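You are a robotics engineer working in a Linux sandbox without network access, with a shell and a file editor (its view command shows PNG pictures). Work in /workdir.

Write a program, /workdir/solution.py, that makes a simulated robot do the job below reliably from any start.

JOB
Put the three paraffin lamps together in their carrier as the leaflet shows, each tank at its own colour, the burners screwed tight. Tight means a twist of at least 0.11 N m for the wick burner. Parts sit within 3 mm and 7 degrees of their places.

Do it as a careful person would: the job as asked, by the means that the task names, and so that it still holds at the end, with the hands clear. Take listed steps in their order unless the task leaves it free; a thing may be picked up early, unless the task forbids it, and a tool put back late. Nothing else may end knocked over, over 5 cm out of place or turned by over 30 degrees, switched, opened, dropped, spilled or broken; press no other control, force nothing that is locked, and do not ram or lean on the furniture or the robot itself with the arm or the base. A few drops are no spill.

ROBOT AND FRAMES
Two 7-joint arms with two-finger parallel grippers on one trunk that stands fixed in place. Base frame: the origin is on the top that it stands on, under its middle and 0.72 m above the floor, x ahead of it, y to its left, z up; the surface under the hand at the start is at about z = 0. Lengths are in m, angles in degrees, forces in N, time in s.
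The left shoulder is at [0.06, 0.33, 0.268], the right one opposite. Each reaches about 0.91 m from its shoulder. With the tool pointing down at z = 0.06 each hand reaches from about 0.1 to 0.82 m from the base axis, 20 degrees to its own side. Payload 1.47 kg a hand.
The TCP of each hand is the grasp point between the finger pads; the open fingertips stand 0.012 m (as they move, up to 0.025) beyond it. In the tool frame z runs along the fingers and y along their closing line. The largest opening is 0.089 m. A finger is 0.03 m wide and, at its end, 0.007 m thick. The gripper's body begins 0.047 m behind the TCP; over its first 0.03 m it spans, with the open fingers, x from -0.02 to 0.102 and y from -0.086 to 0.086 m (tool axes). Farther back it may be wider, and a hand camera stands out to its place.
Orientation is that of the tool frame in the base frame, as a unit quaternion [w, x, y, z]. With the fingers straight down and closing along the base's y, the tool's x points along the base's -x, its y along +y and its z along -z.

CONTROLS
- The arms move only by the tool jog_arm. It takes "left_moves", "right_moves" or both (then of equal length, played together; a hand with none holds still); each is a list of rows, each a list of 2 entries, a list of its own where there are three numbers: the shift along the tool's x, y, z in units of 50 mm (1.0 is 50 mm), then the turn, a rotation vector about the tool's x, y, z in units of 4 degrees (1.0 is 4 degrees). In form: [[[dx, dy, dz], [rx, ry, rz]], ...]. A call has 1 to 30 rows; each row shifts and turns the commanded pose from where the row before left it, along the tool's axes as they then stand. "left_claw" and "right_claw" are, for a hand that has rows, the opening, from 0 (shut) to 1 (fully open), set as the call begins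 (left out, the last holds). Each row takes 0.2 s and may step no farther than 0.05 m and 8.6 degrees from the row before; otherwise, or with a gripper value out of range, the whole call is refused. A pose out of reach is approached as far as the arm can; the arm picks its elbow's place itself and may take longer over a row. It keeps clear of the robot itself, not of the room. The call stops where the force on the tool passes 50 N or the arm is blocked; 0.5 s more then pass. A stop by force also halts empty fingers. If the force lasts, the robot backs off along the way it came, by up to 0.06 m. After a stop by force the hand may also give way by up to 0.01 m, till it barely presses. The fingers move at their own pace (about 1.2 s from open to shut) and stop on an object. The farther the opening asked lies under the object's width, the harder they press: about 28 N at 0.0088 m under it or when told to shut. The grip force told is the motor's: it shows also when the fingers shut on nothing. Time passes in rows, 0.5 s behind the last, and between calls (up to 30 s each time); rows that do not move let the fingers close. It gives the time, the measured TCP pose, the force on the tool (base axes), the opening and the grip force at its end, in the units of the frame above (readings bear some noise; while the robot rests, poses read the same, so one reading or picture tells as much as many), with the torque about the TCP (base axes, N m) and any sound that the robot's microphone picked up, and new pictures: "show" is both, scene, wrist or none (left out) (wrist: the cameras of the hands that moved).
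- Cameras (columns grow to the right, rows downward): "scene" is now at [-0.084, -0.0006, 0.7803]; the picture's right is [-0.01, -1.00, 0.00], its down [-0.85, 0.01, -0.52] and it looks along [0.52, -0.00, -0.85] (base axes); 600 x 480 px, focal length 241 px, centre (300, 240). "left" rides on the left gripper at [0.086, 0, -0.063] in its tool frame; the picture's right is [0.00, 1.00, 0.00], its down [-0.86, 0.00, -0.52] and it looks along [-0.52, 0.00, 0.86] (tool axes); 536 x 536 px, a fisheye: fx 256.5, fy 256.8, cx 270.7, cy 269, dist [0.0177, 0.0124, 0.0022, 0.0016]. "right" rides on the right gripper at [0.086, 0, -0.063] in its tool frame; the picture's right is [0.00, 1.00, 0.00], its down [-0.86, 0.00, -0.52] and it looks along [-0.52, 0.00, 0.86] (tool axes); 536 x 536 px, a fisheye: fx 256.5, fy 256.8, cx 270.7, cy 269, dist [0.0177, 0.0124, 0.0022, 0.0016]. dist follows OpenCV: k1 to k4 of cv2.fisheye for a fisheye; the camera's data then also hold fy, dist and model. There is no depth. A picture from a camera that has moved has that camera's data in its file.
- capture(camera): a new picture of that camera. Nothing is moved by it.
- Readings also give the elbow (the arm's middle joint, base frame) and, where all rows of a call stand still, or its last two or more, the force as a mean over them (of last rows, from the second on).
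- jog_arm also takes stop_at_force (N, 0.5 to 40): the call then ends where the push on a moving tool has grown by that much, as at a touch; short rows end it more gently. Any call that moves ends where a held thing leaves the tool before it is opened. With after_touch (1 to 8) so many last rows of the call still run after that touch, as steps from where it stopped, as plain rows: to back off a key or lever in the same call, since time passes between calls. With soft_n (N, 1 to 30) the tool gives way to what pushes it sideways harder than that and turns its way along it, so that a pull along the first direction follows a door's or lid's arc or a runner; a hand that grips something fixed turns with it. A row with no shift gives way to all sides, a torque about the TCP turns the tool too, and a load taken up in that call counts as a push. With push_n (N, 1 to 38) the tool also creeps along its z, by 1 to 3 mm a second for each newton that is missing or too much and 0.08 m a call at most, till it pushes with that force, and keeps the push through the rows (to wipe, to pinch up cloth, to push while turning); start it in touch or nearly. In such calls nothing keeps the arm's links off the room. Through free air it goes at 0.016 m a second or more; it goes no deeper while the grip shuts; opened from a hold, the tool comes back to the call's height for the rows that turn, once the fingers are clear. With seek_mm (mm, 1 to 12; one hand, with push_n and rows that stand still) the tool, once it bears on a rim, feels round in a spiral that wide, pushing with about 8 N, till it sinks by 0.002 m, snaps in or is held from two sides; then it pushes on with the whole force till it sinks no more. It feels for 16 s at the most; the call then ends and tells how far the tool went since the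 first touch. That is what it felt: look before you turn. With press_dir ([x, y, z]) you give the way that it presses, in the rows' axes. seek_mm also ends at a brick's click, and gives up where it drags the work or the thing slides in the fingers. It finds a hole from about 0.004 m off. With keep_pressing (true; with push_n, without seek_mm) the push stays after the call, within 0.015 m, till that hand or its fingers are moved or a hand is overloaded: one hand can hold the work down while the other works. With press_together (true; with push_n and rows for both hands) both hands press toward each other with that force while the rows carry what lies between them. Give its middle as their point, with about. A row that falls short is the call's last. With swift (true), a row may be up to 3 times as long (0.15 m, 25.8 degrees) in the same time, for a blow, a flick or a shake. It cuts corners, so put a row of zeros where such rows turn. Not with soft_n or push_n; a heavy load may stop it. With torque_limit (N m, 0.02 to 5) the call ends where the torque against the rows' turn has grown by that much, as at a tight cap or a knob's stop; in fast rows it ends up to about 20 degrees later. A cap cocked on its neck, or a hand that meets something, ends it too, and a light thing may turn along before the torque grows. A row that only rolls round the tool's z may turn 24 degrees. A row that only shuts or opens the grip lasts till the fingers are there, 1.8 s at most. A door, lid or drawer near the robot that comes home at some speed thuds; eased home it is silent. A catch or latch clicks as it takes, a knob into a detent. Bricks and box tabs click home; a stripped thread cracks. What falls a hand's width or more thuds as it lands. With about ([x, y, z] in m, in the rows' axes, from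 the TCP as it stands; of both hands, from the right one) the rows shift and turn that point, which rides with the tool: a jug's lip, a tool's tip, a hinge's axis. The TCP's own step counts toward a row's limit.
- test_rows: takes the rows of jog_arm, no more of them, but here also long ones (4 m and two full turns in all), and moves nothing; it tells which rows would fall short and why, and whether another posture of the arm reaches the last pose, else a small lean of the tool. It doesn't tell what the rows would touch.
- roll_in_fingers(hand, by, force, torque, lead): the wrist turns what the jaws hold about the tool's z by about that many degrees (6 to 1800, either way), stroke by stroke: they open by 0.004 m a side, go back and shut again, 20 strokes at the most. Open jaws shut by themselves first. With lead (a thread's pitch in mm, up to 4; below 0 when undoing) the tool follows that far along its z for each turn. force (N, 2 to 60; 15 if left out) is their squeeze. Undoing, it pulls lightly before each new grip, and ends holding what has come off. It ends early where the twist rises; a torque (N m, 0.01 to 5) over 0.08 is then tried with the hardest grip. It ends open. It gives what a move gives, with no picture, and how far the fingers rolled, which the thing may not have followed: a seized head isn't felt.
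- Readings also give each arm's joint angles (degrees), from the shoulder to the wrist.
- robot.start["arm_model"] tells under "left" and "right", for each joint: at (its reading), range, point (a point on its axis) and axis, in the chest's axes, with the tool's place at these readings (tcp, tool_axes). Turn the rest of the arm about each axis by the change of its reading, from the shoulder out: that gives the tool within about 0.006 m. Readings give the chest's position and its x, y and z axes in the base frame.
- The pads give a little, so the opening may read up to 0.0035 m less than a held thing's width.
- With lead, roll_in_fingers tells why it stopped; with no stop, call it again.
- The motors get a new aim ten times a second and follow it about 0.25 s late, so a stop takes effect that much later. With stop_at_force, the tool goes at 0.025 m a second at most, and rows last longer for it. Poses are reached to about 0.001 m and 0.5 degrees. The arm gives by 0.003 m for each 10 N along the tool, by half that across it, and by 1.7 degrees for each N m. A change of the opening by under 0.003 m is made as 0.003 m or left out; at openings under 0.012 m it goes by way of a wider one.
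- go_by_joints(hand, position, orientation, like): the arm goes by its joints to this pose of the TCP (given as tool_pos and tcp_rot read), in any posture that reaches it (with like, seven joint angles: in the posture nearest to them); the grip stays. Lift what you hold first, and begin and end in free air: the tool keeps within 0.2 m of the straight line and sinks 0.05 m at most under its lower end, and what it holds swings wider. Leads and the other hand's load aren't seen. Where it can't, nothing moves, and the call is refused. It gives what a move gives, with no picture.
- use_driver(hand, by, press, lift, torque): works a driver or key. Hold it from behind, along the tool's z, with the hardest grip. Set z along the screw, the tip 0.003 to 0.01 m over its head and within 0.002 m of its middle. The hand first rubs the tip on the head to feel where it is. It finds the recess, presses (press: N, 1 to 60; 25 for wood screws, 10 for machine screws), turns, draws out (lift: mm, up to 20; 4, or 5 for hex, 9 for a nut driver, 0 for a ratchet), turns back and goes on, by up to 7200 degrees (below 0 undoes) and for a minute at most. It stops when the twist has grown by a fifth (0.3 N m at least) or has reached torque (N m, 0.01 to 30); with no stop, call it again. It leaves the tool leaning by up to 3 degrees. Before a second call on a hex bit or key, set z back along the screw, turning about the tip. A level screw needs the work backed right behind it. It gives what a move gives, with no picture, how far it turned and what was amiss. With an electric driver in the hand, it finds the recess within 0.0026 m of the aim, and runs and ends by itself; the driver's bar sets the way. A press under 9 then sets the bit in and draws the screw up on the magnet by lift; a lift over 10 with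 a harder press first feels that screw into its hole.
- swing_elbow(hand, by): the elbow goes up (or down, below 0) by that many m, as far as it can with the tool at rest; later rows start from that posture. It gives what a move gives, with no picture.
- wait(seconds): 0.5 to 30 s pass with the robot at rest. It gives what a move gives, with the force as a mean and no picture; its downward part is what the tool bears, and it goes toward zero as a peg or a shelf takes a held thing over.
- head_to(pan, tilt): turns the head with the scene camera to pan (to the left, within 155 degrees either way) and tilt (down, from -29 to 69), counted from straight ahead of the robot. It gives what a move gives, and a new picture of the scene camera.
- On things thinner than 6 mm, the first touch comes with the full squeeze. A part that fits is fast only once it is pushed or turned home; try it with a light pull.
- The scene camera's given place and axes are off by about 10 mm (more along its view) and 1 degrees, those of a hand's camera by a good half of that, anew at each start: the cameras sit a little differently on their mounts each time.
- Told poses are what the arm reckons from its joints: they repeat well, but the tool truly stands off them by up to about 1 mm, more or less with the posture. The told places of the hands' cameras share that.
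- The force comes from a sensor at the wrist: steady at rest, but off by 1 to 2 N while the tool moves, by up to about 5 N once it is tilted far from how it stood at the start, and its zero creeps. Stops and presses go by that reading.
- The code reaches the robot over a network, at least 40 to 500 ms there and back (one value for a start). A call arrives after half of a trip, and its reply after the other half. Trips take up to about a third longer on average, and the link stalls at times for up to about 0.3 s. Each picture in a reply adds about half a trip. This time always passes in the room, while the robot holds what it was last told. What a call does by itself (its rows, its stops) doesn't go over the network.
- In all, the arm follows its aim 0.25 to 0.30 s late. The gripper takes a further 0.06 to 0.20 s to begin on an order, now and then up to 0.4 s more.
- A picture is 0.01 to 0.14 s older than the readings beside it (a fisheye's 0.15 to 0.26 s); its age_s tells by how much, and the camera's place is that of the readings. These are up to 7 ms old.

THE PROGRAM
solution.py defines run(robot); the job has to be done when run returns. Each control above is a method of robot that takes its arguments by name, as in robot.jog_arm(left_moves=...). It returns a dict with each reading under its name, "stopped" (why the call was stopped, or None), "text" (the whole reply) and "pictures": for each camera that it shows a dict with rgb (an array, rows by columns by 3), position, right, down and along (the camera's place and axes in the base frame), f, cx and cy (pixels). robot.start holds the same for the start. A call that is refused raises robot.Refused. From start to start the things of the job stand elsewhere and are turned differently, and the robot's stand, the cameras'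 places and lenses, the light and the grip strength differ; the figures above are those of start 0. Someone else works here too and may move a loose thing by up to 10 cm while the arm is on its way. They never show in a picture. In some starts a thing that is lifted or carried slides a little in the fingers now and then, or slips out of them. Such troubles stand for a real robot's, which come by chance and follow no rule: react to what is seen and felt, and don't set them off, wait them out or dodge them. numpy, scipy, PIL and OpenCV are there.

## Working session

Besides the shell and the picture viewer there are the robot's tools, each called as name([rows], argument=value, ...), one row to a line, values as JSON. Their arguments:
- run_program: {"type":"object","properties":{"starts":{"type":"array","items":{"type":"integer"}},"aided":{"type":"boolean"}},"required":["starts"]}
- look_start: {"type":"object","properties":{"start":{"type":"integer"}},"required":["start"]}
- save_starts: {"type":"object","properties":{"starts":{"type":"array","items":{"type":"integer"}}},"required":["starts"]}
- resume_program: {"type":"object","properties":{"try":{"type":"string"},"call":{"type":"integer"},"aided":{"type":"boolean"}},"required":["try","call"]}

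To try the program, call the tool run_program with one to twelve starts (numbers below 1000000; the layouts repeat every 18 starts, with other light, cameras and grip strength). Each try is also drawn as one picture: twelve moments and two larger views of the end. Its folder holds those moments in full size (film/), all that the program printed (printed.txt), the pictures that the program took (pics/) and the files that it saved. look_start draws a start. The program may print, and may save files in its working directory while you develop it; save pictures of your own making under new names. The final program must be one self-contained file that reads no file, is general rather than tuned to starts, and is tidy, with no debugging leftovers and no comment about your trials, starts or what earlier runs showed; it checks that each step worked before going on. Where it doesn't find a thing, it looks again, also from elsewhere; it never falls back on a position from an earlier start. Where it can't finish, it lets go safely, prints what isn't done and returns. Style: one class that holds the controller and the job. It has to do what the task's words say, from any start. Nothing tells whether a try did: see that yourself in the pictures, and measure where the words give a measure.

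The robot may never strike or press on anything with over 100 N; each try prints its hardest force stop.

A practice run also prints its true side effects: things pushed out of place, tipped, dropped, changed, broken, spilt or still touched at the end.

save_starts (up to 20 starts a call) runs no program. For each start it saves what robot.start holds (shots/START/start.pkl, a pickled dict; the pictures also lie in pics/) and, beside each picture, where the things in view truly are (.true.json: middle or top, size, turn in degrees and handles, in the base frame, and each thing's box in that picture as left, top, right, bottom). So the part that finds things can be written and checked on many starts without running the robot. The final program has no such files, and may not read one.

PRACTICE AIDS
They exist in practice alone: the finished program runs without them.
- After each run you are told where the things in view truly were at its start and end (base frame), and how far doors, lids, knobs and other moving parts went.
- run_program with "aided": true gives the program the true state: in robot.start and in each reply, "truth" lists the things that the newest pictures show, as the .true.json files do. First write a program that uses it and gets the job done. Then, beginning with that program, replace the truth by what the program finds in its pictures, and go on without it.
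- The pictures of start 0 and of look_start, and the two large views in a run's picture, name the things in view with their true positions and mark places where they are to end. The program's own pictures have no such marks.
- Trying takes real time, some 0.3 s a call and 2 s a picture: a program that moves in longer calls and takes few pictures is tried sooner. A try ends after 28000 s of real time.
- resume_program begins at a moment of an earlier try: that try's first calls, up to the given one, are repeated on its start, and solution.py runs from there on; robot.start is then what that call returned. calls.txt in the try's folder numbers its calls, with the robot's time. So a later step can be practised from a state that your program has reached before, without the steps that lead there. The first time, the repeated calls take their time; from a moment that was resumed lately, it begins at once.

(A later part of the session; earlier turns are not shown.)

```bash
cd /workdir; wc -l src/*.py dev/*; ls runs | tail -30; cat src/a_head.py src/b_shapes.py
```

```text
    134 src/a_head.py
    282 src/b_shapes.py
    308 src/c_motion.py
    262 src/d_vision.py
    145 src/e_job.py
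    125 src/f_plan.py
    290 src/g_job.py
      0 dev/__pycache__
     45 dev/ba.py
    128 dev/base.py
     51 dev/cal.pkl
      3 dev/cal0.py
     26 dev/calall.py
     22 dev/carve1.py
     42 dev/colours.py
     19 dev/crops.py
     11 dev/curt.py
      7 dev/data.py
     31 dev/dplan.py
     15 dev/dplan2.py
     22 dev/draw.py
      7 dev/ed.py
     23 dev/eflat.py
     22 dev/esurv.py
     23 dev/ev_base.py
     21 dev/ev_held.py
     37 dev/ex1.py
     25 dev/ex2.py
     16 dev/ex3.py
     21 dev/ex4.py
     29 dev/ex5.py
     12 dev/flat.py
     12 dev/g1.py
     11 dev/g2.py
     14 dev/g3.py
     10 dev/g4.py
     42 dev/geo.py
     26 dev/kin.py
      4 dev/lg.sh
     18 dev/m1.py
     46 dev/m2.py
     13 dev/m3.py
     18 dev/m4.py
     15 dev/mkworld.py
     19 dev/mock.py
     18 dev/p1.py
     17 dev/p2.py
     13 dev/p3.py
     39 dev/pv.py
     10 dev/refl1.py
     14 dev/refl2.py
     24 dev/refl3.py
     58 dev/replay.py
     53 dev/shapefit.py
     16 dev/sheet.py
    117 dev/sim.py
      3 dev/simlog.py
   1401 dev/sol013.py
     21 dev/stats.py
     42 dev/surv.py
     18 dev/t_carve.py
     50 dev/t_collect.py
     13 dev/t_curt.py
     31 dev/t_drop.py
    107 dev/t_job.py
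     26 dev/t_log.py
     16 dev/t_probe.py
     28 dev/t_stress.py
     23 dev/tclose.py
     41 dev/tplan.py
     26 dev/tpres.py
     14 dev/truth.py
     29 dev/tsurvey.py
      7 dev/v.py
     25 dev/world19.pkl
     28 dev/world20.pkl
     28 dev/world21.pkl
     33 dev/world23.pkl
     25 dev/world24.pkl
     23 dev/world26.pkl
     31 dev/world27.pkl
     27 dev/world28.pkl
     24 dev/world30.pkl
     38 dev/world31.pkl
     24 dev/world33.pkl
     24 dev/world35.pkl
   5057 total
016_start63
016_start64
016_start65
016_start66
016_start68
016_start71
017_start44
017_start57
017_start60
017_start61
017_start62
017_start64
017_start66
017_start69
017_start71
017_start77
017_start81
017_start85
018_start103
018_start72
018_start73
018_start75
018_start78
018_start79
018_start82
018_start84
018_start87
018_start88
018_start89
018_start99
"""Assemble three paraffin lamps in their carrier with two arms and their wrist cameras.

Poses are 4 x 4 matrices in the base frame, lengths are in metres and angles in radians unless
a name says otherwise. A part's frame has its origin in the middle of its foot and z along its axis.
"""
import contextlib
import functools
import itertools
import math
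from types import SimpleNamespace as Record

import cv2
import numpy as np
from scipy import ndimage
from scipy.sparse.csgraph import dijkstra
from scipy.spatial import ConvexHull, cKDTree
from scipy.spatial.transform import Rotation

HANDS = ("left", "right")
OTHER = {"left": "right", "right": "left"}
FULL_OPENING = 0.089
PARKED = np.radians([90, -8, -88, 68, 0, 110])
UP = np.array([0.0, 0.0, 1.0])
DOWNWARD = np.diag([-1.0, 1.0, -1.0, 1.0])
CAMERA_MOUNT = np.array([[0, -0.8556, -0.5176, 0.0864], [1, 0, 0, 0], [0, -0.5176, 0.8556, -0.0632], [0, 0, 0, 1]])


def shift(x=0.0, y=0.0, z=0.0):
    pose = np.eye(4)
    pose[:3, 3] = x, y, z
    return pose


def turn(axis, degrees):
    pose = np.eye(4)
    pose[:3, :3] = Rotation.from_euler(axis, degrees, degrees=True).as_matrix()
    return pose


def nudge(step):
    """The pose made of a shift and a rotation vector."""
    pose = shift(*step[:3])
    pose[:3, :3] = Rotation.from_rotvec(step[3:6]).as_matrix()
    return pose


def invert(pose):
    return np.linalg.inv(pose)


def apply(pose, points):
    return np.asarray(points) @ pose[:3, :3].T + pose[:3, 3]


def unit(vectors):
    return vectors / np.maximum(np.linalg.norm(vectors, axis=-1, keepdims=True), 1e-12)


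def angle(a, b):
    """Degrees between two directions."""
    return np.degrees(np.arccos(np.clip(np.sum(unit(a) * unit(b), -1), -1, 1)))


def heading(vector):
    return math.degrees(math.atan2(vector[1], vector[0]))


def blend(start, end, share):
    """The pose part way along the straight line and the shortest turn between two poses."""
    pose = start @ nudge(np.r_[0, 0, 0, share * Rotation.from_matrix(start[:3, :3].T @ end[:3, :3]).as_rotvec()])
    pose[:3, 3] += share * (end[:3, 3] - start[:3, 3])
    return pose


def box(x, y, z, colour=None, bevel=0.0):
    """A box between the given limits."""
    low, high = np.array([x, y, z], float).T
    half = (high - low) / 2
    corners = [signs * (half - bevel * cut) for signs in itertools.product((-1, 1), repeat=3) for cut in 1 - np.eye(3)]
    return Record(pose=shift(*(low + high) / 2), half=half, round=False, colour=colour, corners=np.array(corners))


def rod(profile, colour=None):
    """A body turned about the z axis from pairs of radius and height."""
    radii, heights = np.array(profile, float).T
    middle, around = (heights[0] + heights[-1]) / 2, np.linspace(0, 2 * np.pi, 28, endpoint=False)
    corners = [(1.004 * r * math.cos(a), 1.004 * r * math.sin(a), z - middle) for r, z in profile for a in around]
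    return Record(pose=shift(z=middle), half=np.array([radii.max(), radii.max(), heights[-1] - middle]), round=True,
                  colour=colour, corners=np.array(corners))


def tube(radius, z0, z1, colour=None):
    return rod([(radius, z0), (radius, z1)], colour)


def placed(pose, solids):
    return [Record(**{**vars(solid), "pose": pose @ solid.pose}) for solid in solids]


def distance(points, solids, limit=0.1):
    """Signed distance from points to the nearest solid, not told beyond the limit."""
    flat = np.ascontiguousarray(points.reshape(-1, 3).T, np.float32)
    best = np.full(flat.shape[1], float(limit))
    poses, halves = np.array([solid.pose for solid in solids]), np.array([solid.half for solid in solids])
    middles, reaches = poses[:, :3, 3], np.einsum("nab,nb->na", np.abs(poses[:, :3, :3]), halves) + limit
    for i in np.flatnonzero(np.all((middles - reaches < flat.max(1)) & (middles + reaches > flat.min(1)), 1)):
        offsets = flat - np.float32(middles[i, :, None])
        near = np.flatnonzero(np.all(np.abs(offsets) < np.float32(reaches[i, :, None]), 0))
        local = np.abs(poses[i, :3, :3].T @ offsets[:, near])
        if solids[i].round:
            local[0], local[1] = np.hypot(local[0], local[1]), -1.0
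        local -= halves[i, :, None]
        best[near] = np.minimum(best[near], np.linalg.norm(np.maximum(local, 0), axis=0) + np.minimum(local.max(0), 0))
    return best.reshape(points.shape[:-1])


def fingertip(opening):
    """How far the fingertips stand beyond the TCP at this opening."""
    return math.sqrt(0.055 ** 2 - (0.035465 - (FULL_OPENING - opening) / 2) ** 2) - 0.030


def gripper_balls(opening):
    """Rows of x, y, z and radius that fill the gripper, in the tool frame."""
    tip, half, wide = fingertip(opening), opening / 2, 0.0563 + 0.356 * opening
    side = [(x, half + 0.0035, tip - z, 0.0035)
            for x in (-0.0125, -0.006, 0, 0.006, 0.0125) for z in (0.0035, 0.011, 0.019, 0.027, 0.035)]
    side += [(x, half + 0.0065, tip - z, 0.006) for x in (-0.004, 0.004) for z in (0.015, 0.025, 0.035)]
    side += [(0, y, z, 0.015) for y, z in np.linspace((half + 0.007, tip - 0.052), (wide - 0.014, -0.058), 3)]
    side += [(0.006, 0.028, z, 0.031) for z in (-0.076, -0.1, -0.125)]
    side += [(-0.032, 0.015, -0.1, 0.028), (0, 0.045, -0.16, 0.016)]
    middle = [(0.006, 0, -0.076, 0.029), (0, 0, -0.15, 0.047), (0.093, 0, -0.072, 0.022), (0.093, 0, -0.085, 0.022),
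              (0.068, 0, -0.1, 0.012), (0.048, 0, -0.113, 0.012)]
    side = np.array(side)
    return np.vstack([side, side * [1, -1, 1, 1], middle])


PAINTS = ("red", "green", "blue")
COLOURS = (*PAINTS, "brass", "copper", "black", "white", "board", "glass", "rim", None)
WOOD_TINT = (0.15, 0.0, -0.24)
POCKETS = {"red": 0.096, "green": 0.0, "blue": -0.096}
SLOTS = (-0.088, 0.0, 0.088)
BITES = ((0.008, 0), (0.002, 0), (0.004, 0.007), (0.004, -0.007))
SHAPES = {
    **{paint + " tank": [
        box((-0.0267, 0.0267), (-0.0267, 0.0267), (0, 0.04), paint, 0.0023), tube(0.012, 0.04, 0.046, "brass"),
        tube(0.0075, 0.046, 0.0461, "black"), box((0.027, 0.0374), (-0.0098, 0.0098), (0.02, 0.04), "brass"),
        box((0.0292, 0.0348), (-0.0052, 0.0052), (0.04, 0.0401), "black")] for paint in PAINTS},
    "burner": [tube(0.0027, 0, 0.0203, "white"), tube(0.0065, 0.0203, 0.027, "brass"), tube(0.0119, 0.027, 0.035, "brass"),
               tube(0.0211, 0.035, 0.0464, "brass"), tube(0.004, 0.0464, 0.057, "brass"), tube(0.0031, 0.057, 0.06, "black")],
    "dome": [rod([(0.0131, 0), (0.0131, 0.0194), (0.0088, 0.0251)], "copper"), tube(0.0056, 0.0251, 0.0252, "black")],
    "reflector": [box((-0.0008, 0.0008), (-0.0049, 0.0049), (0, 0.042), "brass"),
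                  *placed(shift(z=0.0665) @ turn("y", 90), [tube(0.0261, -0.0015, 0.0015), tube(0.0264, 0, 0.0001, "rim")])],
    "fallen reflector": [box((-0.0008, 0.0008), (-0.0049, 0.0049), (0, 0.042), "brass"),
                         *placed(shift(z=0.0665) @ turn("y", 90), [tube(0.0261, -0.0015, 0.0015, "white")])],
    "chimney": [rod([(0.0182, 0), (0.0187, 0.011)], "glass"),
                rod([(0.0187, 0.011), (0.022, 0.025), (0.0228, 0.035), (0.0223, 0.041), (0.02, 0.051), (0.0156, 0.066)], "glass"),
                rod([(0.0156, 0.066), (0.0148, 0.096)], "glass"), tube(0.0136, 0.096, 0.0961, "rim")],
    "carrier": [box((-0.05, 0.05), (-0.15, 0.15), (0, 0.0283)),
                *[box((-0.03, 0.03), (y - 0.004, y + 0.004), (0.028, 0.052)) for y in (-0.141, 0.141)],
                *[box((-0.0484, -0.0372), (y - 0.029, y + 0.029), (0.0283, 0.0285), paint) for paint, y in POCKETS.items()]],
    "leaflet": [box((0, 0.195), (-0.21, 0.21), (0, 0.001), "white"),
                *placed(turn("y", 29), [box((0, 0.002), (-0.21, 0.21), (0, 0.305), "white"),
                                        box((0.002, 0.06), (-0.2, 0.2), (0.04, 0.26))])],
    "rack": [box((-0.128, 0.128), (-0.051, 0.153), (0, 0.008), "board"), box((-0.12, 0.12), (-0.02, 0.02), (0, 0.038)),
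             *[solid for x in SLOTS for solid in placed(shift(x), [tube(0.007, 0.038, 0.0381, "black")])]],
    "rail": [box((-0.127, 0.127), (-0.029, 0.173), (0, 0.008), "board"), box((-0.121, 0.121), (-0.016, 0.016), (0, 0.026))],
    "room": [box((-2, 2), (-2, 2), (-1, 0)), box((-2, 2), (-1, -0.62), (0, 0.25)), box((-2, 2), (-1, -0.595), (0.222, 0.25)),
             box((-2, 2), (-1, -0.635), (0, 0.6)), box((-2, 2), (-1, -0.665), (0, 2)),
             box((-2, -0.39), (-1, -0.46), (0, 2)), box((0.48, 2), (-1, -0.46), (0, 2))],
    "stand": [tube(0.055, 0, 0.1), box((-0.12, 0.088), (-0.04, 0.04), (0.08, 0.125)),
              box((-0.25, -0.04), (-0.08, 0.08), (0.68, 0.9)),
              *placed(shift(0.005, 0, 0.11) @ turn("y", -13), [tube(0.03, 0, 0.7)]),
              *[solid for y in (-0.33, 0.33) for solid in placed(shift(0.06, y), [
                  tube(0.066, 0, 0.012), tube(0.048, 0, 0.15), box((-0.11, 0), (-0.03, 0.03), (0, 0.06))])]],
}
# The colour and blob size by which a part is spotted, the height of its middle, the tilts at which it can come to rest,
# and the likeness that is enough to believe in it.
LOOKS = {
    **{paint + " tank": Record(colour=paint, size=0.022, middle=0.022, tilts=(0, 90, 160), enough=0.5) for paint in PAINTS},
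    "burner": Record(colour="brass", size=0.013, middle=0.04, tilts=(0, 62, 148), enough=0.32),
    "dome": Record(colour="copper", size=0.009, middle=0.012, tilts=(0, 90, 180), enough=0.5),
    "chimney": Record(colour="glass", size=0.012, middle=0.04, tilts=(0, 98), enough=0.42),
    "reflector": Record(colour="white", size=0.018, middle=0.0665, tilts=(90,), enough=0.2),
}
# The steps in the leaflet's order. A part's seat is given on the carrier or on its tank. It enters that by so much,
# and is pushed with so many newtons till the slack or less is left.
STEPS = {
    "tank": Record(spins=2, seat=shift(-0.0045, 0, 0.014), entry=0.0145, push=12, slack=0.005),
    "burner": Record(spins=18, seat=shift(z=0.019), entry=0.027, push=5, slack=0.012),
    "dome": Record(spins=18, seat=shift(z=0.057), entry=0.022, push=4, slack=0.004),
    "reflector": Record(spins=2, seat=shift(0.032, 0, 0.022), entry=0.018, push=5, slack=0.009),
    "chimney": Record(spins=18, seat=shift(z=0.057), entry=0.025, push=4, slack=0.004),
}


def hold(width, middle, frame=DOWNWARD, pitches=(20, 140), bites=BITES, cost=0.0, press=0.0):
    """A way to hold a part across a width, with the tool in a frame at the middle of that width.

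    The tool may pitch by so much for a seat and for a stopover. A bite tells how deep the middle lies between the fingers
    and how far to their side. The hand comes lower by the press, so that the fingers slide on the table.
    """
    return Record(width=width, middle=middle, frame=frame, pitches=pitches, bites=bites, cost=cost, press=press)


HOLDS = {
    "tank": (hold(0.0541, (0, 0, 0.029)), hold(0.0641, (0.005, 0, 0.029), turn("z", 90) @ DOWNWARD, cost=2)),
    "burner": (hold(0.0422, (0, 0, 0.042), pitches=(70, 140)),
               hold(0.0114, (0, 0, 0.0407), DOWNWARD @ turn("x", 90) @ shift(z=-0.0211), (-1, 10), BITES[:1], cost=10)),
    "dome": (hold(0.0269, (0, 0, 0.0185)),),
    "reflector": (hold(0.003, (0, 0, 0.068), turn("z", 90) @ DOWNWARD, (50, -1)),
                  hold(0.0522, (0, 0, 0.0665), DOWNWARD, (70, 90), ((-0.001, 0.0125), (-0.001, -0.0125)), 8, 0.002)),
    "chimney": (hold(0.0296, (0, 0, 0.083)),),
}
HOVER = 0.06
SPARE = 0.01
TIGHTENING = 0.16
THREAD_DEGREES = 600
CELL = 0.004
FLOOR_PLAN = np.stack(np.meshgrid(np.arange(-0.16, 0.8, CELL), np.arange(-0.84, 0.84, CELL), indexing="ij"), -1)


@functools.cache
def mesh(kind):
    """Face planes of a shape's convex pieces, and points along their edges with the two faces that meet there."""
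    planes, starts, rows = [], [], []
    for solid in SHAPES[kind]:
        hull = ConvexHull(apply(solid.pose, solid.corners))
        faces, index = np.unique(hull.equations.round(7), axis=0, return_inverse=True)
        starts.append(len(planes))
        planes.extend(faces)
        spacing = max(0.002, solid.half.max() / 20)
        for face, (triangle, neighbours) in enumerate(zip(hull.simplices, hull.neighbors)):
            for k, neighbour in enumerate(neighbours):
                if solid.colour and index[face] < index[neighbour]:
                    a, b = hull.points[np.delete(triangle, k)]
                    count = max(round(np.linalg.norm(b - a) / spacing), int(solid.round))
                    rows += [(*(a + (b - a) * (i + 0.5) / count), *(b - a), *solid.pose[:3, 3], starts[-1] + index[face],
                              starts[-1] + index[neighbour], COLOURS.index(solid.colour)) for i in range(count)]
    rows, tips = np.reshape(rows, (-1, 12)), np.vstack([apply(s.pose, s.corners) for s in SHAPES[kind]])
    return Record(planes=np.array(planes), starts=starts, colours=np.array([COLOURS.index(s.colour) for s in SHAPES[kind]]),
                  points=rows[:, :3], along=rows[:, 3:6], middles=rows[:, 6:9], faces=rows[:, 9:11].astype(int),
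                  colour=rows[:, 11].astype(int), corners=tips, radius=np.linalg.norm(tips, axis=1).max())


def depths(kind, eye, rays):
    """How far rays from the eye run before they enter each piece of a shape, all in the shape's frame."""
    shape = mesh(kind)
    toward = rays @ shape.planes[:, :3].T + 1e-12
    reach = -(shape.planes[:, :3] @ eye + shape.planes[:, 3]) / toward
    enter = np.maximum.reduceat(np.where(toward < 0, reach, 0), shape.starts, 1)
    leave = np.minimum.reduceat(np.where(toward > 0, reach, np.inf), shape.starts, 1)
    return np.where(enter < leave, enter, np.inf)


def outline(kind, eye):
    """Points of a shape's colour borders as seen from the eye, with their outward directions and colours."""
    shape = mesh(kind)
    facing = (shape.planes[:, :3] @ eye + shape.planes[:, 3] > 0)[shape.faces]
    on = facing[:, 0] != facing[:, 1]
    points, colours = shape.points[on], shape.colour[on]
    outward = unit(np.cross(points - eye, shape.along[on]))
    outward *= np.sign(np.sum(outward * (points - shape.middles[on]), 1, keepdims=True))
    beside = depths(kind, eye, unit(points + 0.0004 * outward - eye))
    nearest = beside.min(1)
    merged = np.isfinite(nearest) & (shape.colours[beside.argmin(1)] == colours)
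    keep = ~merged & (nearest > np.linalg.norm(points - eye, axis=1) - 0.001)
    untinted = np.where(colours == COLOURS.index("glass"), 0.0027, 0)[:, None]
    return (points - untinted * outward)[keep], outward[keep], colours[keep]


def project(view, points):
    """Pixels at which a fisheye view shows these points."""
    local = (np.asarray(points) - view.pose[:3, 3]) @ view.pose[:3, :3]
    radius = np.hypot(local[..., 0], local[..., 1])
    off_axis = np.minimum(np.arctan2(radius, local[..., 2]), 1.6)
    bent = off_axis * np.polyval(view.lens, off_axis ** 2)
    return local[..., :2] * (bent / np.maximum(radius, 1e-12))[..., None] * view.focal + view.centre


def sample(image, pixels):
    """Interpolated values of an image at a two-dimensional array of pixels."""
    return cv2.remap(image, pixels.astype(np.float32), None, cv2.INTER_LINEAR) / np.float32(255)


def ramp(values, low, high):
    return np.clip((values - low) / (high - low), 0, 1)


def ridges(image, width):
    """How far an image stands out in lines and spots narrower than so many pixels."""
    return cv2.morphologyEx(image, cv2.MORPH_TOPHAT, np.ones((width, width), np.uint8))


def colour_cast(rgb):
    """How much more red, green and blue than wood has the wooden things in a picture show."""
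    levels = np.log(rgb[::4, ::4].reshape(-1, 3) + 8.0)
    tints = levels - levels[:, 1:2]
    wooden = (tints[:, 0] > -0.05) & (tints[:, 0] < 0.6) & (tints[:, 2] < -0.1) & (tints[:, 2] > -0.8) & (levels[:, 1] > 4.3)
    return np.exp(np.median(np.vstack([tints[wooden] - WOOD_TINT, np.zeros(3)]), 0))


def colour_maps(rgb):
    """How much each pixel looks like each of the COLOURS."""
    soft = cv2.GaussianBlur(rgb.astype(np.float32), (0, 0), 0.7)
    red, green, blue = np.log(soft + 8).transpose(2, 0, 1)
    u, v, light = red - green, green - blue, soft.max(2)
    cool, hue = -u - 0.5 * v, cv2.GaussianBlur(ramp(0.5 * v - u, -0.2, 0.2), (0, 0), 1)
    maps = {
        "red": ramp(u - 1.4 * np.maximum(v, 0), 0.2, 0.6),
        "green": ramp(np.minimum(-u, 3 * v), 0, 0.35),
        "blue": ramp(-v - 0.3 * u, -0.04, 0.3),
        "brass": np.maximum(ramp(v - 0.3 * np.maximum(u - 0.3, 0), 0.34, 0.7),
                            ramp(v - u, 0.13, 0.3) * ramp(u, -0.08, 0) * ramp(light, 130, 190)),
        "copper": ramp(np.minimum(np.minimum(u - 0.1, 1.6 * v), u - 0.5 * v + 0.15), 0.2, 0.5),
        "black": ramp(light, 100, 30),
        "white": ramp(cool, -0.2, -0.05) * ramp(light, 40, 80),
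        "board": 1 - hue,
        "glass": hue,
        "rim": ramp(ridges(cool, 9), 0.02, 0.3) * ramp(light, 30, 60),
    }
    return np.array([255 * maps[colour] for colour in COLOURS[:-1]], np.uint8)


def find_borders(view, points, outward, colours, reach):
    """Look across each outline point, as far as the reach, for the border of its colour.

    Gives the outward offsets in pixels, how clear each border is, and the metres that a pixel spans there.
    """
    pixel = np.linalg.norm(points - view.pose[:3, 3], axis=1) / view.focal[0]
    span = int(2 * max(reach / pixel.mean(), 1.5))
    steps = np.arange(-span - 8, span + 9) / 2
    at = project(view, points)
    across = at[:, None] + steps[:, None] * (project(view, points + outward * pixel[:, None]) - at)[:, None]
    height, width = view.rgb.shape[:2]
    level = sample(view.maps.reshape(-1, width), np.clip(across, 0, height - 1) + np.outer(colours, [0, height])[:, None])
    rgb = sample(view.rgb, across)
    sharp = np.linalg.norm(rgb[:, 6:-10] - rgb[:, 10:-6], axis=2)
    drop = np.maximum(level[:, 4:-12], level[:, 6:-10]) - np.minimum(level[:, 10:-6], level[:, 12:-4])
    clear = ramp(drop, 0, np.where(colours == COLOURS.index("board"), 0.12, 0.6)[:, None])
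    response = clear * sharp / (sharp + 0.5)
    faint, line = colours == COLOURS.index("glass"), colours == COLOURS.index("rim")
    response[faint] = np.maximum(level[faint, :-16] - level[faint, 16:], 0)
    response[line] = level[line, 8:-8]
    clear[faint], clear[line] = ramp(response[faint], 0, 0.12), ramp(response[line], 0, 0.25)
    steps, rows = steps[8:-8], np.arange(len(points))
    peak = (response * (1 - 2 * (steps / span) ** 2)).argmax(1)
    weights = np.maximum(response - 0.5 * response[rows, peak, None], 0) * (np.abs(steps - steps[peak, None]) < 2.1)
    return weights @ steps / (weights.sum(1) + 1e-9), clear[rows, peak], pixel


def peaks(score, count, apart):
    """The highest cells of a score over the floor plan, as rows of x and y."""
    tops = np.argwhere((score == ndimage.maximum_filter(score, int(2 * apart / CELL) + 1)) & (score > 0))
    return FLOOR_PLAN[tuple(tops[np.argsort(-score[tuple(tops.T)])[:count]].T)]


def patch_mean(plan, x, y, yaw):
    """For each cell of a plan, its mean over a rectangle that is given in a frame turned by the yaw."""
    size = int(1.5 * np.abs([x, y]).max() / CELL)
    cells = np.stack(np.meshgrid(*[np.arange(-size, size + 1) * CELL] * 2, indexing="ij"), -1) @ turn("z", yaw)[:2, :2]
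    inside = np.all((cells >= [x[0], y[0]]) & (cells <= [x[1], y[1]]), 2)
    return cv2.filter2D(plan, -1, inside / inside.sum(), borderType=cv2.BORDER_CONSTANT)


def resting_poses(kind, spot, ground):
    """Ways in which a part may stand or lie with its middle over a spot."""
    look, square = LOOKS[kind], kind.endswith("tank")
    for lean in look.tilts:
        for yaw in range(0, 360, 30 if square or lean % 180 else 360):
            for spin in (90, 180, 270) if square and lean else (0,):
                pose = shift(*spot) @ turn("z", yaw) @ turn("y", lean) @ turn("z", spin) @ shift(z=-look.middle)
                yield shift(z=ground - apply(pose, mesh(kind).corners)[:, 2].min()) @ pose


def middle(part):
    return apply(part.pose, UP * LOOKS[part.kind].middle)


def corners(thing):
    return apply(thing.pose, mesh(thing.kind).corners)


def family(kind):
    return kind.split()[-1]


def tilt(pose):
    return angle(pose[:3, 2], UP)


def level(pose):
    """The upright pose with the same origin and heading."""
    return shift(*pose[:3, 3]) @ turn("z", heading(pose[:3, 0]))


def spins(kind):
    """Turns about its axis under which a part fits its seat alike."""
    count = 1 if family(kind) == "tank" else STEPS[kind].spins
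    return [turn("z", 360 * i / count) for i in range(count)]


def is_at(part, pose, reach=0.003, degrees=7.0):
    offset = invert(pose) @ part.pose
    facing = {"tank": offset[0, 0], "reflector": abs(offset[0, 0])}.get(family(part.kind), 1)
    return np.linalg.norm(offset[:3, 3]) < reach and min(offset[2, 2], facing) > math.cos(math.radians(degrees))


def grips(kind, way, pitch, bite):
    """Tool poses, in a part's frame, that hold it in this way."""
    count, (depth, aside) = STEPS[family(kind)].spins, bite
    return [shift(*way.middle) @ turn("z", 360 * i / count) @ way.frame @ turn("y", pitch)
            @ shift(aside, 0, depth - fingertip(way.width)) for i in range(count)]


class Stuck(Exception):
    """The job can't go on."""wc: dev/__pycache__: Is a directory
```

```bash
cd /workdir; cat src/f_plan.py
```

```text
    # Seats

    def place(self, step, paint):
        return next(place for place in self.places if (place.step, place.paint) == (step, paint))

    def base(self, place):
        return self.carrier if place.step == "tank" else self.place("tank", place.paint).part

    def seat(self, place):
        return level(self.base(place).pose) @ shift(y=POCKETS[place.paint] * (place.step == "tank")) @ STEPS[place.step].seat

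    def relocate(self, thing, pose):
        """Note a thing's new pose, and with it that of all that sits on it."""
        for place in self.places:
            if place.part and self.base(place) is thing:
                self.relocate(place.part, pose @ invert(thing.pose) @ place.part.pose)
        thing.pose = pose

    def measure_base(self, place, view):
        """Refine where the seat's base stands. Tells whether it is about where it was."""
        if self.has_gone(self.carrier, view):
            self.relocate(self.carrier, self.locate_carrier(view.hand, [view]))
            return False
        base = self.base(place)
        self.relocate(base, self.fit(base, base.pose, [view], [2, 2, 0.05, 0.01, 0.01, 1], (5, 3, 2, 1.5, 1, 1)))
        return True

    # Planning

    def hands_for(self, part):
        """Both hands, the nearer one first unless only the other is at work."""
        leftward = middle(part)[1] - self.room.pose[1, 3] + 0.15 * (int(self.is_parked("right")) - int(self.is_parked("left")))
        return HANDS if leftward > 0 else HANDS[::-1]

    def rate_taking(self, hand, part, tools, width):
        """The postures in which to hover before taking a part at each of these tool poses, and the costs."""
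        paths = [[tool @ shift(z=-HOVER), tool @ shift(z=-0.02), tool, shift(z=0.05) @ tool] for tool in tools]
        balls = np.vstack([gripper_balls(width + SPARE), gripper_balls(width)])
        postures, costs = self.rate(hand, paths, balls, self.surroundings(hand, [part]))
        for miss in self.misses:
            costs += 6 * np.exp(-np.sum(((np.array(tools) - miss) * [3, 3, 3, 30]) ** 2, (1, 2)))
        return postures[:, 0], costs

    def rate_setting(self, hand, part, grip, width, goals, entry):
        """The same for setting a held part down at each goal and each of its spins, with the tool poses."""
        tools = [goal @ spin @ grip for goal in goals for spin in spins(part.kind)]
        balls = np.vstack([gripper_balls(width + SPARE), gripper_balls(width)])
        paths = [[shift(z=entry + 0.02) @ tool, shift(z=0.003 * (tilt(goals[0]) > 45)) @ tool] for tool in tools]
        postures, costs = self.rate(hand, paths, balls, self.surroundings(hand, [part]), 0.0005)
        return postures[:, 0], costs, tools

    def stopovers(self, hand, part, lean):
        """Resting poses with this lean, on the bare table near a part, from which the hand can take it more easily."""
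        spots = FLOOR_PLAN[::14, ::14].reshape(-1, 2)
        over = np.c_[spots, np.full(len(spots), 0.065)]
        room, reach = distance(over, self.solids([part, self.room])), np.linalg.norm(spots - self.arms[hand].points[1, :2], axis=1)
        costs = np.linalg.norm(spots - middle(part)[:2], axis=1) + 2 * np.abs(reach - 0.38) - 6 * room
        inside = np.all([self.on_table(over + edge) for edge in 0.08 * np.r_[np.eye(3), -np.eye(3)]], 0)
        goals = [pose for i in [i for i in np.argsort(costs) if room[i] > 0.066 and inside[i]][:6]
                 for pose in resting_poses(part.kind, spots[i], 0) if abs(tilt(pose) - lean) < 1]
        pitch, chosen = max(lean - 40, 0), []
        for way in HOLDS[family(part.kind)]:
            if goals and way.pitches[0] >= 0:
                options = [grip for signed in {pitch, -pitch} for bite in way.bites[:2]
                           for grip in grips(part.kind, way, signed, bite)[::3]]
                costs = self.rate_taking(hand, part, [goal @ grip for goal in goals for grip in options], way.width)[1]
                costs = costs.reshape(len(goals), -1).min(1)
                chosen += [goals[i] for i in np.argsort(costs)[:4] if np.isfinite(costs[i])]
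        return chosen

    def plan_with(self, hand, part, goals, final, steepest=180):
        """The cheapest way for a hand to take a part so that it can be set at one of the goals."""
        step, best, lying = STEPS[family(part.kind)], Record(cost=np.inf), tilt(part.pose) > 30
        choices = [(abs(pitch) / 12 + way.cost + 2.5 * (bite != BITES[0])
                    + 3 * (part.kind == "burner" and bool(pitch or bite[1])), way, pitch, bite)
                   for way in HOLDS[family(part.kind)] for pitch in range(-140, 141, 10) for bite in way.bites
                   if abs(pitch) <= min(way.pitches[not final], steepest) and (lying or bite == BITES[0])]
        for penalty, way, pitch, bite in sorted(choices, key=lambda choice: choice[0]):
            if best.cost < penalty + 4.5 or not goals:
                break
            options = grips(part.kind, way, pitch, bite)
            postures, costs = self.rate_taking(hand, part, [part.pose @ grip for grip in options], way.width)
            for i in np.argsort(costs)[:1 if step.spins > 2 else 2]:
                if penalty + costs[i] + 1 < best.cost:
                    cost = penalty + costs[i] + self.rate_setting(hand, part, options[i], way.width, goals, step.entry)[1].min()
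                    if cost < best.cost:
                        best = Record(cost=cost, hand=hand, grip=options[i], way=way, pitch=pitch, goals=goals, final=final,
                                      posture=postures[i], hover=part.pose @ options[i] @ shift(z=-HOVER))
        return best

    def plan(self, part, place, hands):
        """How to take a part to its seat or, where that can't be done in one go, to a stopover. None if there is no way."""
        leans = [lean for lean in LOOKS[part.kind].tilts[:2] if lean or part.kind != "burner"]
        for lean in [None] * (place is not None) + leans:
            best = Record(cost=np.inf)
            for hand in hands:
                if best.cost > 11:
                    goals = [self.seat(place)] if lean is None else self.stopovers(hand, part, lean)
                    plan = self.plan_with(hand, part, goals, lean is None)
                    plan.cost += 3 * (hand != hands[0])
                    best = min(best, plan, key=lambda plan: plan.cost)
            if np.isfinite(best.cost):
                return best
        return None

    def plan_push(self, hand, part):
        """The cheapest stroke of a hand's shut fingers that shoves a part toward free table."""
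        centre, others, paths, penalties = middle(part), self.solids([part, self.room]), [], []
        height = max(centre[2] - 0.004, corners(part)[:, 2].min() + 0.003)
        for yaw in range(0, 360, 20):
            frame = shift(*centre[:2], height) @ turn("z", yaw)
            track = apply(frame, [(x, 0, 0.01) for x in (0, 0.015, 0.03, 0.045, 0.06)])
            room, behind = distance(track, others), apply(invert(frame), corners(part))[:, 0].min() - 0.012
            if room.min() > min(room[0] - 0.003, 0.03) and self.on_table(apply(frame, [0.13, 0, 0])):
                for back, aside, roll in itertools.product((0, 25), (0, -30, 30), (90, -90)):
                    tool = (frame @ shift(behind, 0, 0.007 * bool(aside)) @ turn("y", -back) @ turn("x", aside)
                            @ turn("z", roll) @ DOWNWARD @ shift(z=-fingertip(0)))
                    paths.append([tool @ shift(z=-HOVER), tool, shift(*0.06 * frame[:3, 0]) @ tool])
                    penalties.append((back + abs(aside)) / 20 - 100 * room[-1])
        if not paths:
            return Record(cost=np.inf)
        postures, costs = self.rate(hand, paths, gripper_balls(0), self.surroundings(hand, [part]))
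        best = np.argmin(costs + penalties)
        return Record(cost=costs[best] + penalties[best], hand=hand, posture=postures[best, 0], path=paths[best])
```

```bash
cd /workdir; cat src/g_job.py
```

```text
    # Handling

    def push_aside(self, part):
        """Shove a part that can't be taken as it lies, and find it again."""
        in_holder = tilt(part.pose) < 30 and (part.kind in ("burner", "reflector") or part.pose[2, 3] > 0.012)
        plan = min((self.plan_push(hand, part) for hand in HANDS), key=lambda plan: plan.cost)
        if in_holder or not (np.isfinite(plan.cost) and self.park(OTHER[plan.hand])):
            return
        self.set_opening(plan.hand, 0)
        if self.travel(plan.hand, plan.posture):
            if self.glide(plan.hand, *plan.path[:2], stop_at_force=6):
                self.glide(plan.hand, plan.path[2], stop_at_force=6)
            self.glide(plan.hand, self.tool(plan.hand) @ shift(z=-HOVER))
            self.forget(part)
            self.search(plan.hand, middle(part) + (plan.path[2] - plan.path[1])[:3, 3])

    def approach(self, part, place):
        """Measure a part from two sides and bring an open hand over it. Gives the plan for it, or None."""
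        hands, views = self.hands_for(part), []
        plan, target = self.plan(part, place, hands), np.r_[middle(part)[:2], corners(part)[:, 2].max()]
        if plan is None:
            for _ in range(2):
                views += self.look_at(hands[0], target, 0.12, [view.pose[:3, 3] for view in views])
            if views and not self.inspect(part, views):
                return None
            plan = self.plan(part, place, hands)
        if plan is None or part.tries > 4 and tilt(part.pose) > 30:
            return self.push_aside(part)
        hand = plan.hand
        if not self.park(OTHER[hand]):
            return None
        views = self.look_at(hand, target, 0.07, [(plan.hover @ CAMERA_MOUNT)[:3, 3]])
        for _ in range(3):
            if not self.travel(hand, plan.posture):
                self.misses.append(part.pose @ plan.grip)
                return None
            views.append(self.look(hand, plan.way.width + SPARE))
            plan = self.inspect(part, views[-2:]) and self.plan(part, place, (hand,))
            if not plan:
                return None
            if (np.abs(plan.posture - self.joints(hand)).max() < 0.5 and abs(self.opening(hand) - plan.way.width - SPARE) < 0.004
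                    and np.linalg.norm((plan.hover - self.tool(hand))[:3, 3]) < 0.015):
                return plan
        return None

    def grasp(self, part, plan):
        """Go down on a part and shut the fingers. If they don't find it, they open and come back."""
        hand, width, goal = plan.hand, plan.way.width, part.pose @ plan.grip
        self.glide(hand, goal @ shift(z=0.01 - HOVER), shift(z=-plan.way.press) @ goal, stop_at_force=8)
        if np.linalg.norm((self.tool(hand) - goal)[:3, 3]) < 0.003 + plan.way.press:
            self.set_opening(hand, 0)
            if abs(self.opening(hand) - width) < min(0.004, 0.5 * width):
                miss = invert(self.tool(hand)) @ goal
                pitch = Rotation.from_matrix(miss[:3, :3]).as_rotvec()[1]
                part.grip = nudge([miss[0, 3], 0, miss[2, 3], 0, pitch, 0]) @ invert(plan.grip)
                part.width, self.held[hand] = self.opening(hand), part
                return True
            self.set_opening(hand, width + SPARE)
        self.glide(hand, plan.hover)
        self.misses.append(goal)
        return False

    def is_holding(self, hand):
        """Whether the part is still between the fingers. A stop may have halted them, so then they are told again to shut."""
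        if self.reading["stopped"]:
            self.set_opening(hand, 0)
        return self.opening(hand) > 0.5 * self.held[hand].width

    def has_lost(self, hand):
        """Whether the part has left the fingers. If so, it is looked for."""
        if self.is_holding(hand):
            return False
        self.forget(self.held[hand])
        self.held[hand] = None
        self.set_opening(hand, 0.06)
        self.search(hand, self.tool(hand)[:3, 3])
        return True

    def release(self, hand):
        """Open the fingers and go straight up."""
        part, self.held[hand] = self.held[hand], None
        part.pose = self.tool(hand) @ part.grip
        if self.opening(hand) < part.width + 0.006:
            self.set_opening(hand, part.width + SPARE)
        self.rise(hand, HOVER)

    def carry(self, hand, goals, entry):
        """Take the held part to hover over one of the goals. Gives the goal that it hovers over, or None."""
        part = self.held[hand]
        foot = (self.tool(hand) @ part.grip)[2, 3]
        self.rise(hand, max(0.05, goals[0][2, 3] + entry + 0.025 - foot))
        postures, costs, tools = self.rate_setting(hand, part, invert(part.grip), part.width, goals, entry)
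        for i in np.argsort(costs)[:4]:
            if self.is_holding(hand) and np.isfinite(costs[i]) and self.travel(hand, postures[i]):
                return tools[i] @ part.grip
        return None

    def measure_held(self, view):
        """Refine how the part sits in the fingers, where it may have slid or, less often, swung."""
        part, pivot = self.held[view.hand], view.tool @ shift(z=0.015)
        if part.width > 0.005:
            slid = self.fit(part, part.pose, [view], [3, 0.3, 3, 0.05, 0.4, 0.3], (7, 5, 3, 2, 1.5, 1), pivot)
            swung = [self.fit(part, pivot @ turn("y", pitch) @ invert(pivot) @ part.pose, [view], [3, 0.3, 3, 2, 6, 2],
                              (7, 5, 3, 2, 1.5, 1), pivot) for pitch in (-20, -10, 0, 10, 20)]
            fits = [(self.likeness(part, pose, [view]) - 0.12 * (pose is not slid), pose) for pose in (slid, *swung)]
            likeness, pose = max(fits, key=lambda fit: fit[0])
            if likeness > 0.15:
                part.pose, part.grip = pose, invert(view.tool) @ pose

    def lower(self, hand, goal, entry, push):
        """Let the held part slowly down until it touches. Gives how far it then stands above the goal, or None."""
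        part = self.held[hand]
        tool = goal @ invert(part.grip)
        self.glide(hand, shift(z=entry + 0.007) @ tool)
        if self.glide(hand, shift(z=entry + 0.005) @ tool, shift(z=-0.008) @ tool, step=0.0013, stop_at_force=push):
            return None
        return (self.tool(hand) @ part.grip)[2, 3] - goal[2, 3]

    def insert(self, hand, place, spin, stride):
        """Set the held part into its seat, looking again and shifting by a stride whenever it lands on the rim."""
        step, part = STEPS[place.step], self.held[hand]
        aside = stride * (3 if part.kind == "reflector" else 1)
        for x, y in ((0, 0), (0, 0), (0, aside), (0, -aside), (stride, 0), (-stride, 0)):
            view = self.look(hand)
            if not (self.is_holding(hand) and self.measure_base(place, view)):
                return False
            self.measure_held(view)
            if tilt(part.pose) > 8:
                return False
            gap = self.lower(hand, self.seat(place) @ shift(x, y) @ spin, step.entry, step.push)
            if gap is not None and gap < step.slack:
                return self.is_holding(hand)
            self.rise(hand, self.seat(place)[2, 3] + step.entry + 0.015 - (self.tool(hand) @ part.grip)[2, 3])
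        return False

    def screw(self, hand, place):
        """Turn the held burner until it is tight. If it binds too early it isn't on its thread, and is turned back."""
        for _ in range(4):
            reply = self.command("roll_in_fingers", hand=hand, by=1500, force=20, torque=TIGHTENING, lead=2.0)
            place.turned += reply["fingers rolled"]
            if "rose to the torque" in reply["text"]:
                if place.turned > THREAD_DEGREES:
                    return True
                self.command("roll_in_fingers", hand=hand, by=-place.turned - 90, force=20, lead=-2.0)
                place.turned = 0.0
        return False

    def is_seated(self, place, part, view):
        """Whether a part that has been let go sits in its seat. It is measured anew if it doesn't seem to."""
        seat = self.seat(place)
        spin = max(spins(part.kind), key=lambda spin: (seat @ spin)[:3, 0] @ part.pose[:3, 0])
        part.pose = self.fit(part, seat @ spin, [view], [1.5, 1.5, 0.3, 0.5, 0.5, 1], (4, 3, 2, 1.5, 1))
        if is_at(part, seat) and not self.has_gone(part, view):
            return True
        views = [view] + self.look_at(view.hand, middle(part), 0.1, [view.pose[:3, 3]])
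        return self.inspect(part, views) and self.measure_base(place, views[-1]) and is_at(part, self.seat(place))

    def finish(self, hand, place):
        """Let go of a part that has gone into its seat. A burner is screwed down first if the hand is square over it."""
        part, seat = self.held[hand], self.seat(place)
        if part.kind == "burner":
            over = invert(seat) @ self.tool(hand)
            square = np.linalg.norm(over[:2, 3]) < 0.002 and over[2, 3] < 0.066 and angle(over[:3, 2], -UP) < 2
            place.done = square and self.screw(hand, place)
        self.release(hand)
        if part.kind in ("burner", "reflector"):
            place.part, part.pose = part, seat
            place.done = place.done or part.kind == "reflector"
        elif self.is_seated(place, part, self.look(hand)):
            place.part, place.done = part, True

    def put_down(self, hand, goals):
        """Set the held part down at one of the goals, or else right below the hand."""
        part = self.held[hand]
        goal = self.carry(hand, goals, 0.03) if goals else None
        if self.has_lost(hand):
            return
        self.measure_held(self.look(hand))
        if goal is None:
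            goal = shift(z=self.ground(middle(part)) - corners(part)[:, 2].min()) @ part.pose
        self.lower(hand, goal, 0.03 if part.kind in ("burner", "reflector") else 0.005, 4)
        self.release(hand)

    # The job

    def install(self, part, place):
        """One try at bringing a part into its place, or at least nearer to that. Without a place it is set aside."""
        plan = self.approach(part, place)
        if plan is None or not self.grasp(part, plan):
            return
        hand, origin = plan.hand, part.pose
        if not plan.final:
            return self.put_down(hand, plan.goals)
        for stride in (0.0012, 0.0022, 0.003):
            goal = self.carry(hand, [self.seat(place)], STEPS[place.step].entry)
            if goal is not None and self.insert(hand, place, invert(self.seat(place)) @ goal, stride):
                return self.finish(hand, place)
            if self.has_lost(hand):
                return
        self.put_down(hand, [origin])

    def retake(self, place):
        """Take a seated part again from above: a burner to screw it down, a reflector by its top to set it upright.

        If the fingers keep missing it, it counts as loose again.
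        """
        part, is_burner = place.part, place.step == "burner"
        place.retakes += 1
        part.pose = self.seat(place) @ shift(z=0.003 if is_burner else 0.018)
        for hand in self.hands_for(part):
            plan = self.plan_with(hand, part, [part.pose], True, 0 if is_burner else 20)
            if np.isfinite(plan.cost) and self.park(OTHER[hand]) and self.travel(hand, plan.posture):
                view = self.look(hand, plan.way.width + SPARE * (1 if is_burner else 2.3))
                if self.measure_base(place, view) and self.grasp(part, plan):
                    if not is_burner:
                        self.lower(hand, part.pose, -0.003, STEPS[place.step].push)
                    self.finish(hand, place)
                elif place.retakes > 1:
                    place.part, part.pose = None, self.seat(place)
                return

    def review_reflectors(self):
        """Look down on each reflector. One that has tipped is to be set upright, for which its chimney has to come off."""
        for place in self.places:
            if place.step == "reflector" and place.retakes < 3:
                eye = self.seat(place) @ shift(z=0.25)
                poses = [eye @ turn("z", yaw) @ DOWNWARD @ turn("y", pitch) @ shift(*-CAMERA_MOUNT[:3, 3])
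                         for yaw in range(0, 360, 30) for pitch in (0, 20)]
                for view in self.look_from(self.hands_for(place.part)[0], poses):
                    if self.measure_base(place, view) and self.is_tipped(self.seat(place), view):
                        place.done = False
                        self.take_off(self.place("chimney", place.paint))

    def take_off(self, place):
        """Set a seated part aside."""
        part, place.part, place.done = place.part, None, False
        for _ in range(3):
            if any(part is other for other in self.loose_parts()) and is_at(part, self.seat(place), 0.01):
                self.install(part, None)

    def do_step(self, step):
        """Fill the three places of a step."""
        for _ in range(18):
            places = [place for place in self.places if place.step == step and not place.done]
            pairs = [(part, place) for part in self.loose_parts() for place in places if place.kind == part.kind]
            seated = [place for place in places if place.part]
            if not places:
                return
            if seated and seated[0].retakes < 4:
                self.retake(seated[0])
            elif seated:
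                seated[0].done = step == "reflector"
            elif pairs:
                part, place = min(pairs, key=lambda pair: self.urgency(*pair))
                part.tries += 1
                self.install(part, place)
            else:
                self.search("left" if step in ("tank", "burner") else "right")
                if all(family(part.kind) != step for part in self.loose_parts()):
                    raise Stuck(f"a {step} can't be found")
        if any(place.step == step and not place.done for place in self.places):
            raise Stuck(f"a {step} can't be put in")

    def urgency(self, part, place):
        """A rank for taking this part to this place next, the lowest first: tall parts, and places far from the parts."""
        if is_at(part, self.seat(place), 0.01, 20):
            return part.tries - 3
        leftward = middle(part)[1] - self.room.pose[1, 3]
        return part.tries + np.sign(leftward) * POCKETS[place.paint] - corners(part)[:, 2].max() + 0.1 * abs(leftward)

    def undone(self):
        return [place for place in self.places if not place.done]

    def run(self):
        try:
            self.survey()
            while self.undone():
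                step = self.undone()[0].step
                self.do_step(step)
                if step in ("reflector", "chimney"):
                    self.review_reflectors()
        except (Stuck, self.robot.Refused) as problem:
            print("Giving up:", problem)
        for hand in HANDS:
            with contextlib.suppress(self.robot.Refused):
                if self.held[hand]:
                    self.put_down(hand, [])
                self.park(hand)
        left = [f"{place.step} of the {place.paint} lamp" for place in self.undone()]
        print("Not done: " + ", ".join(left) if left else "The three lamps are put together.")
```

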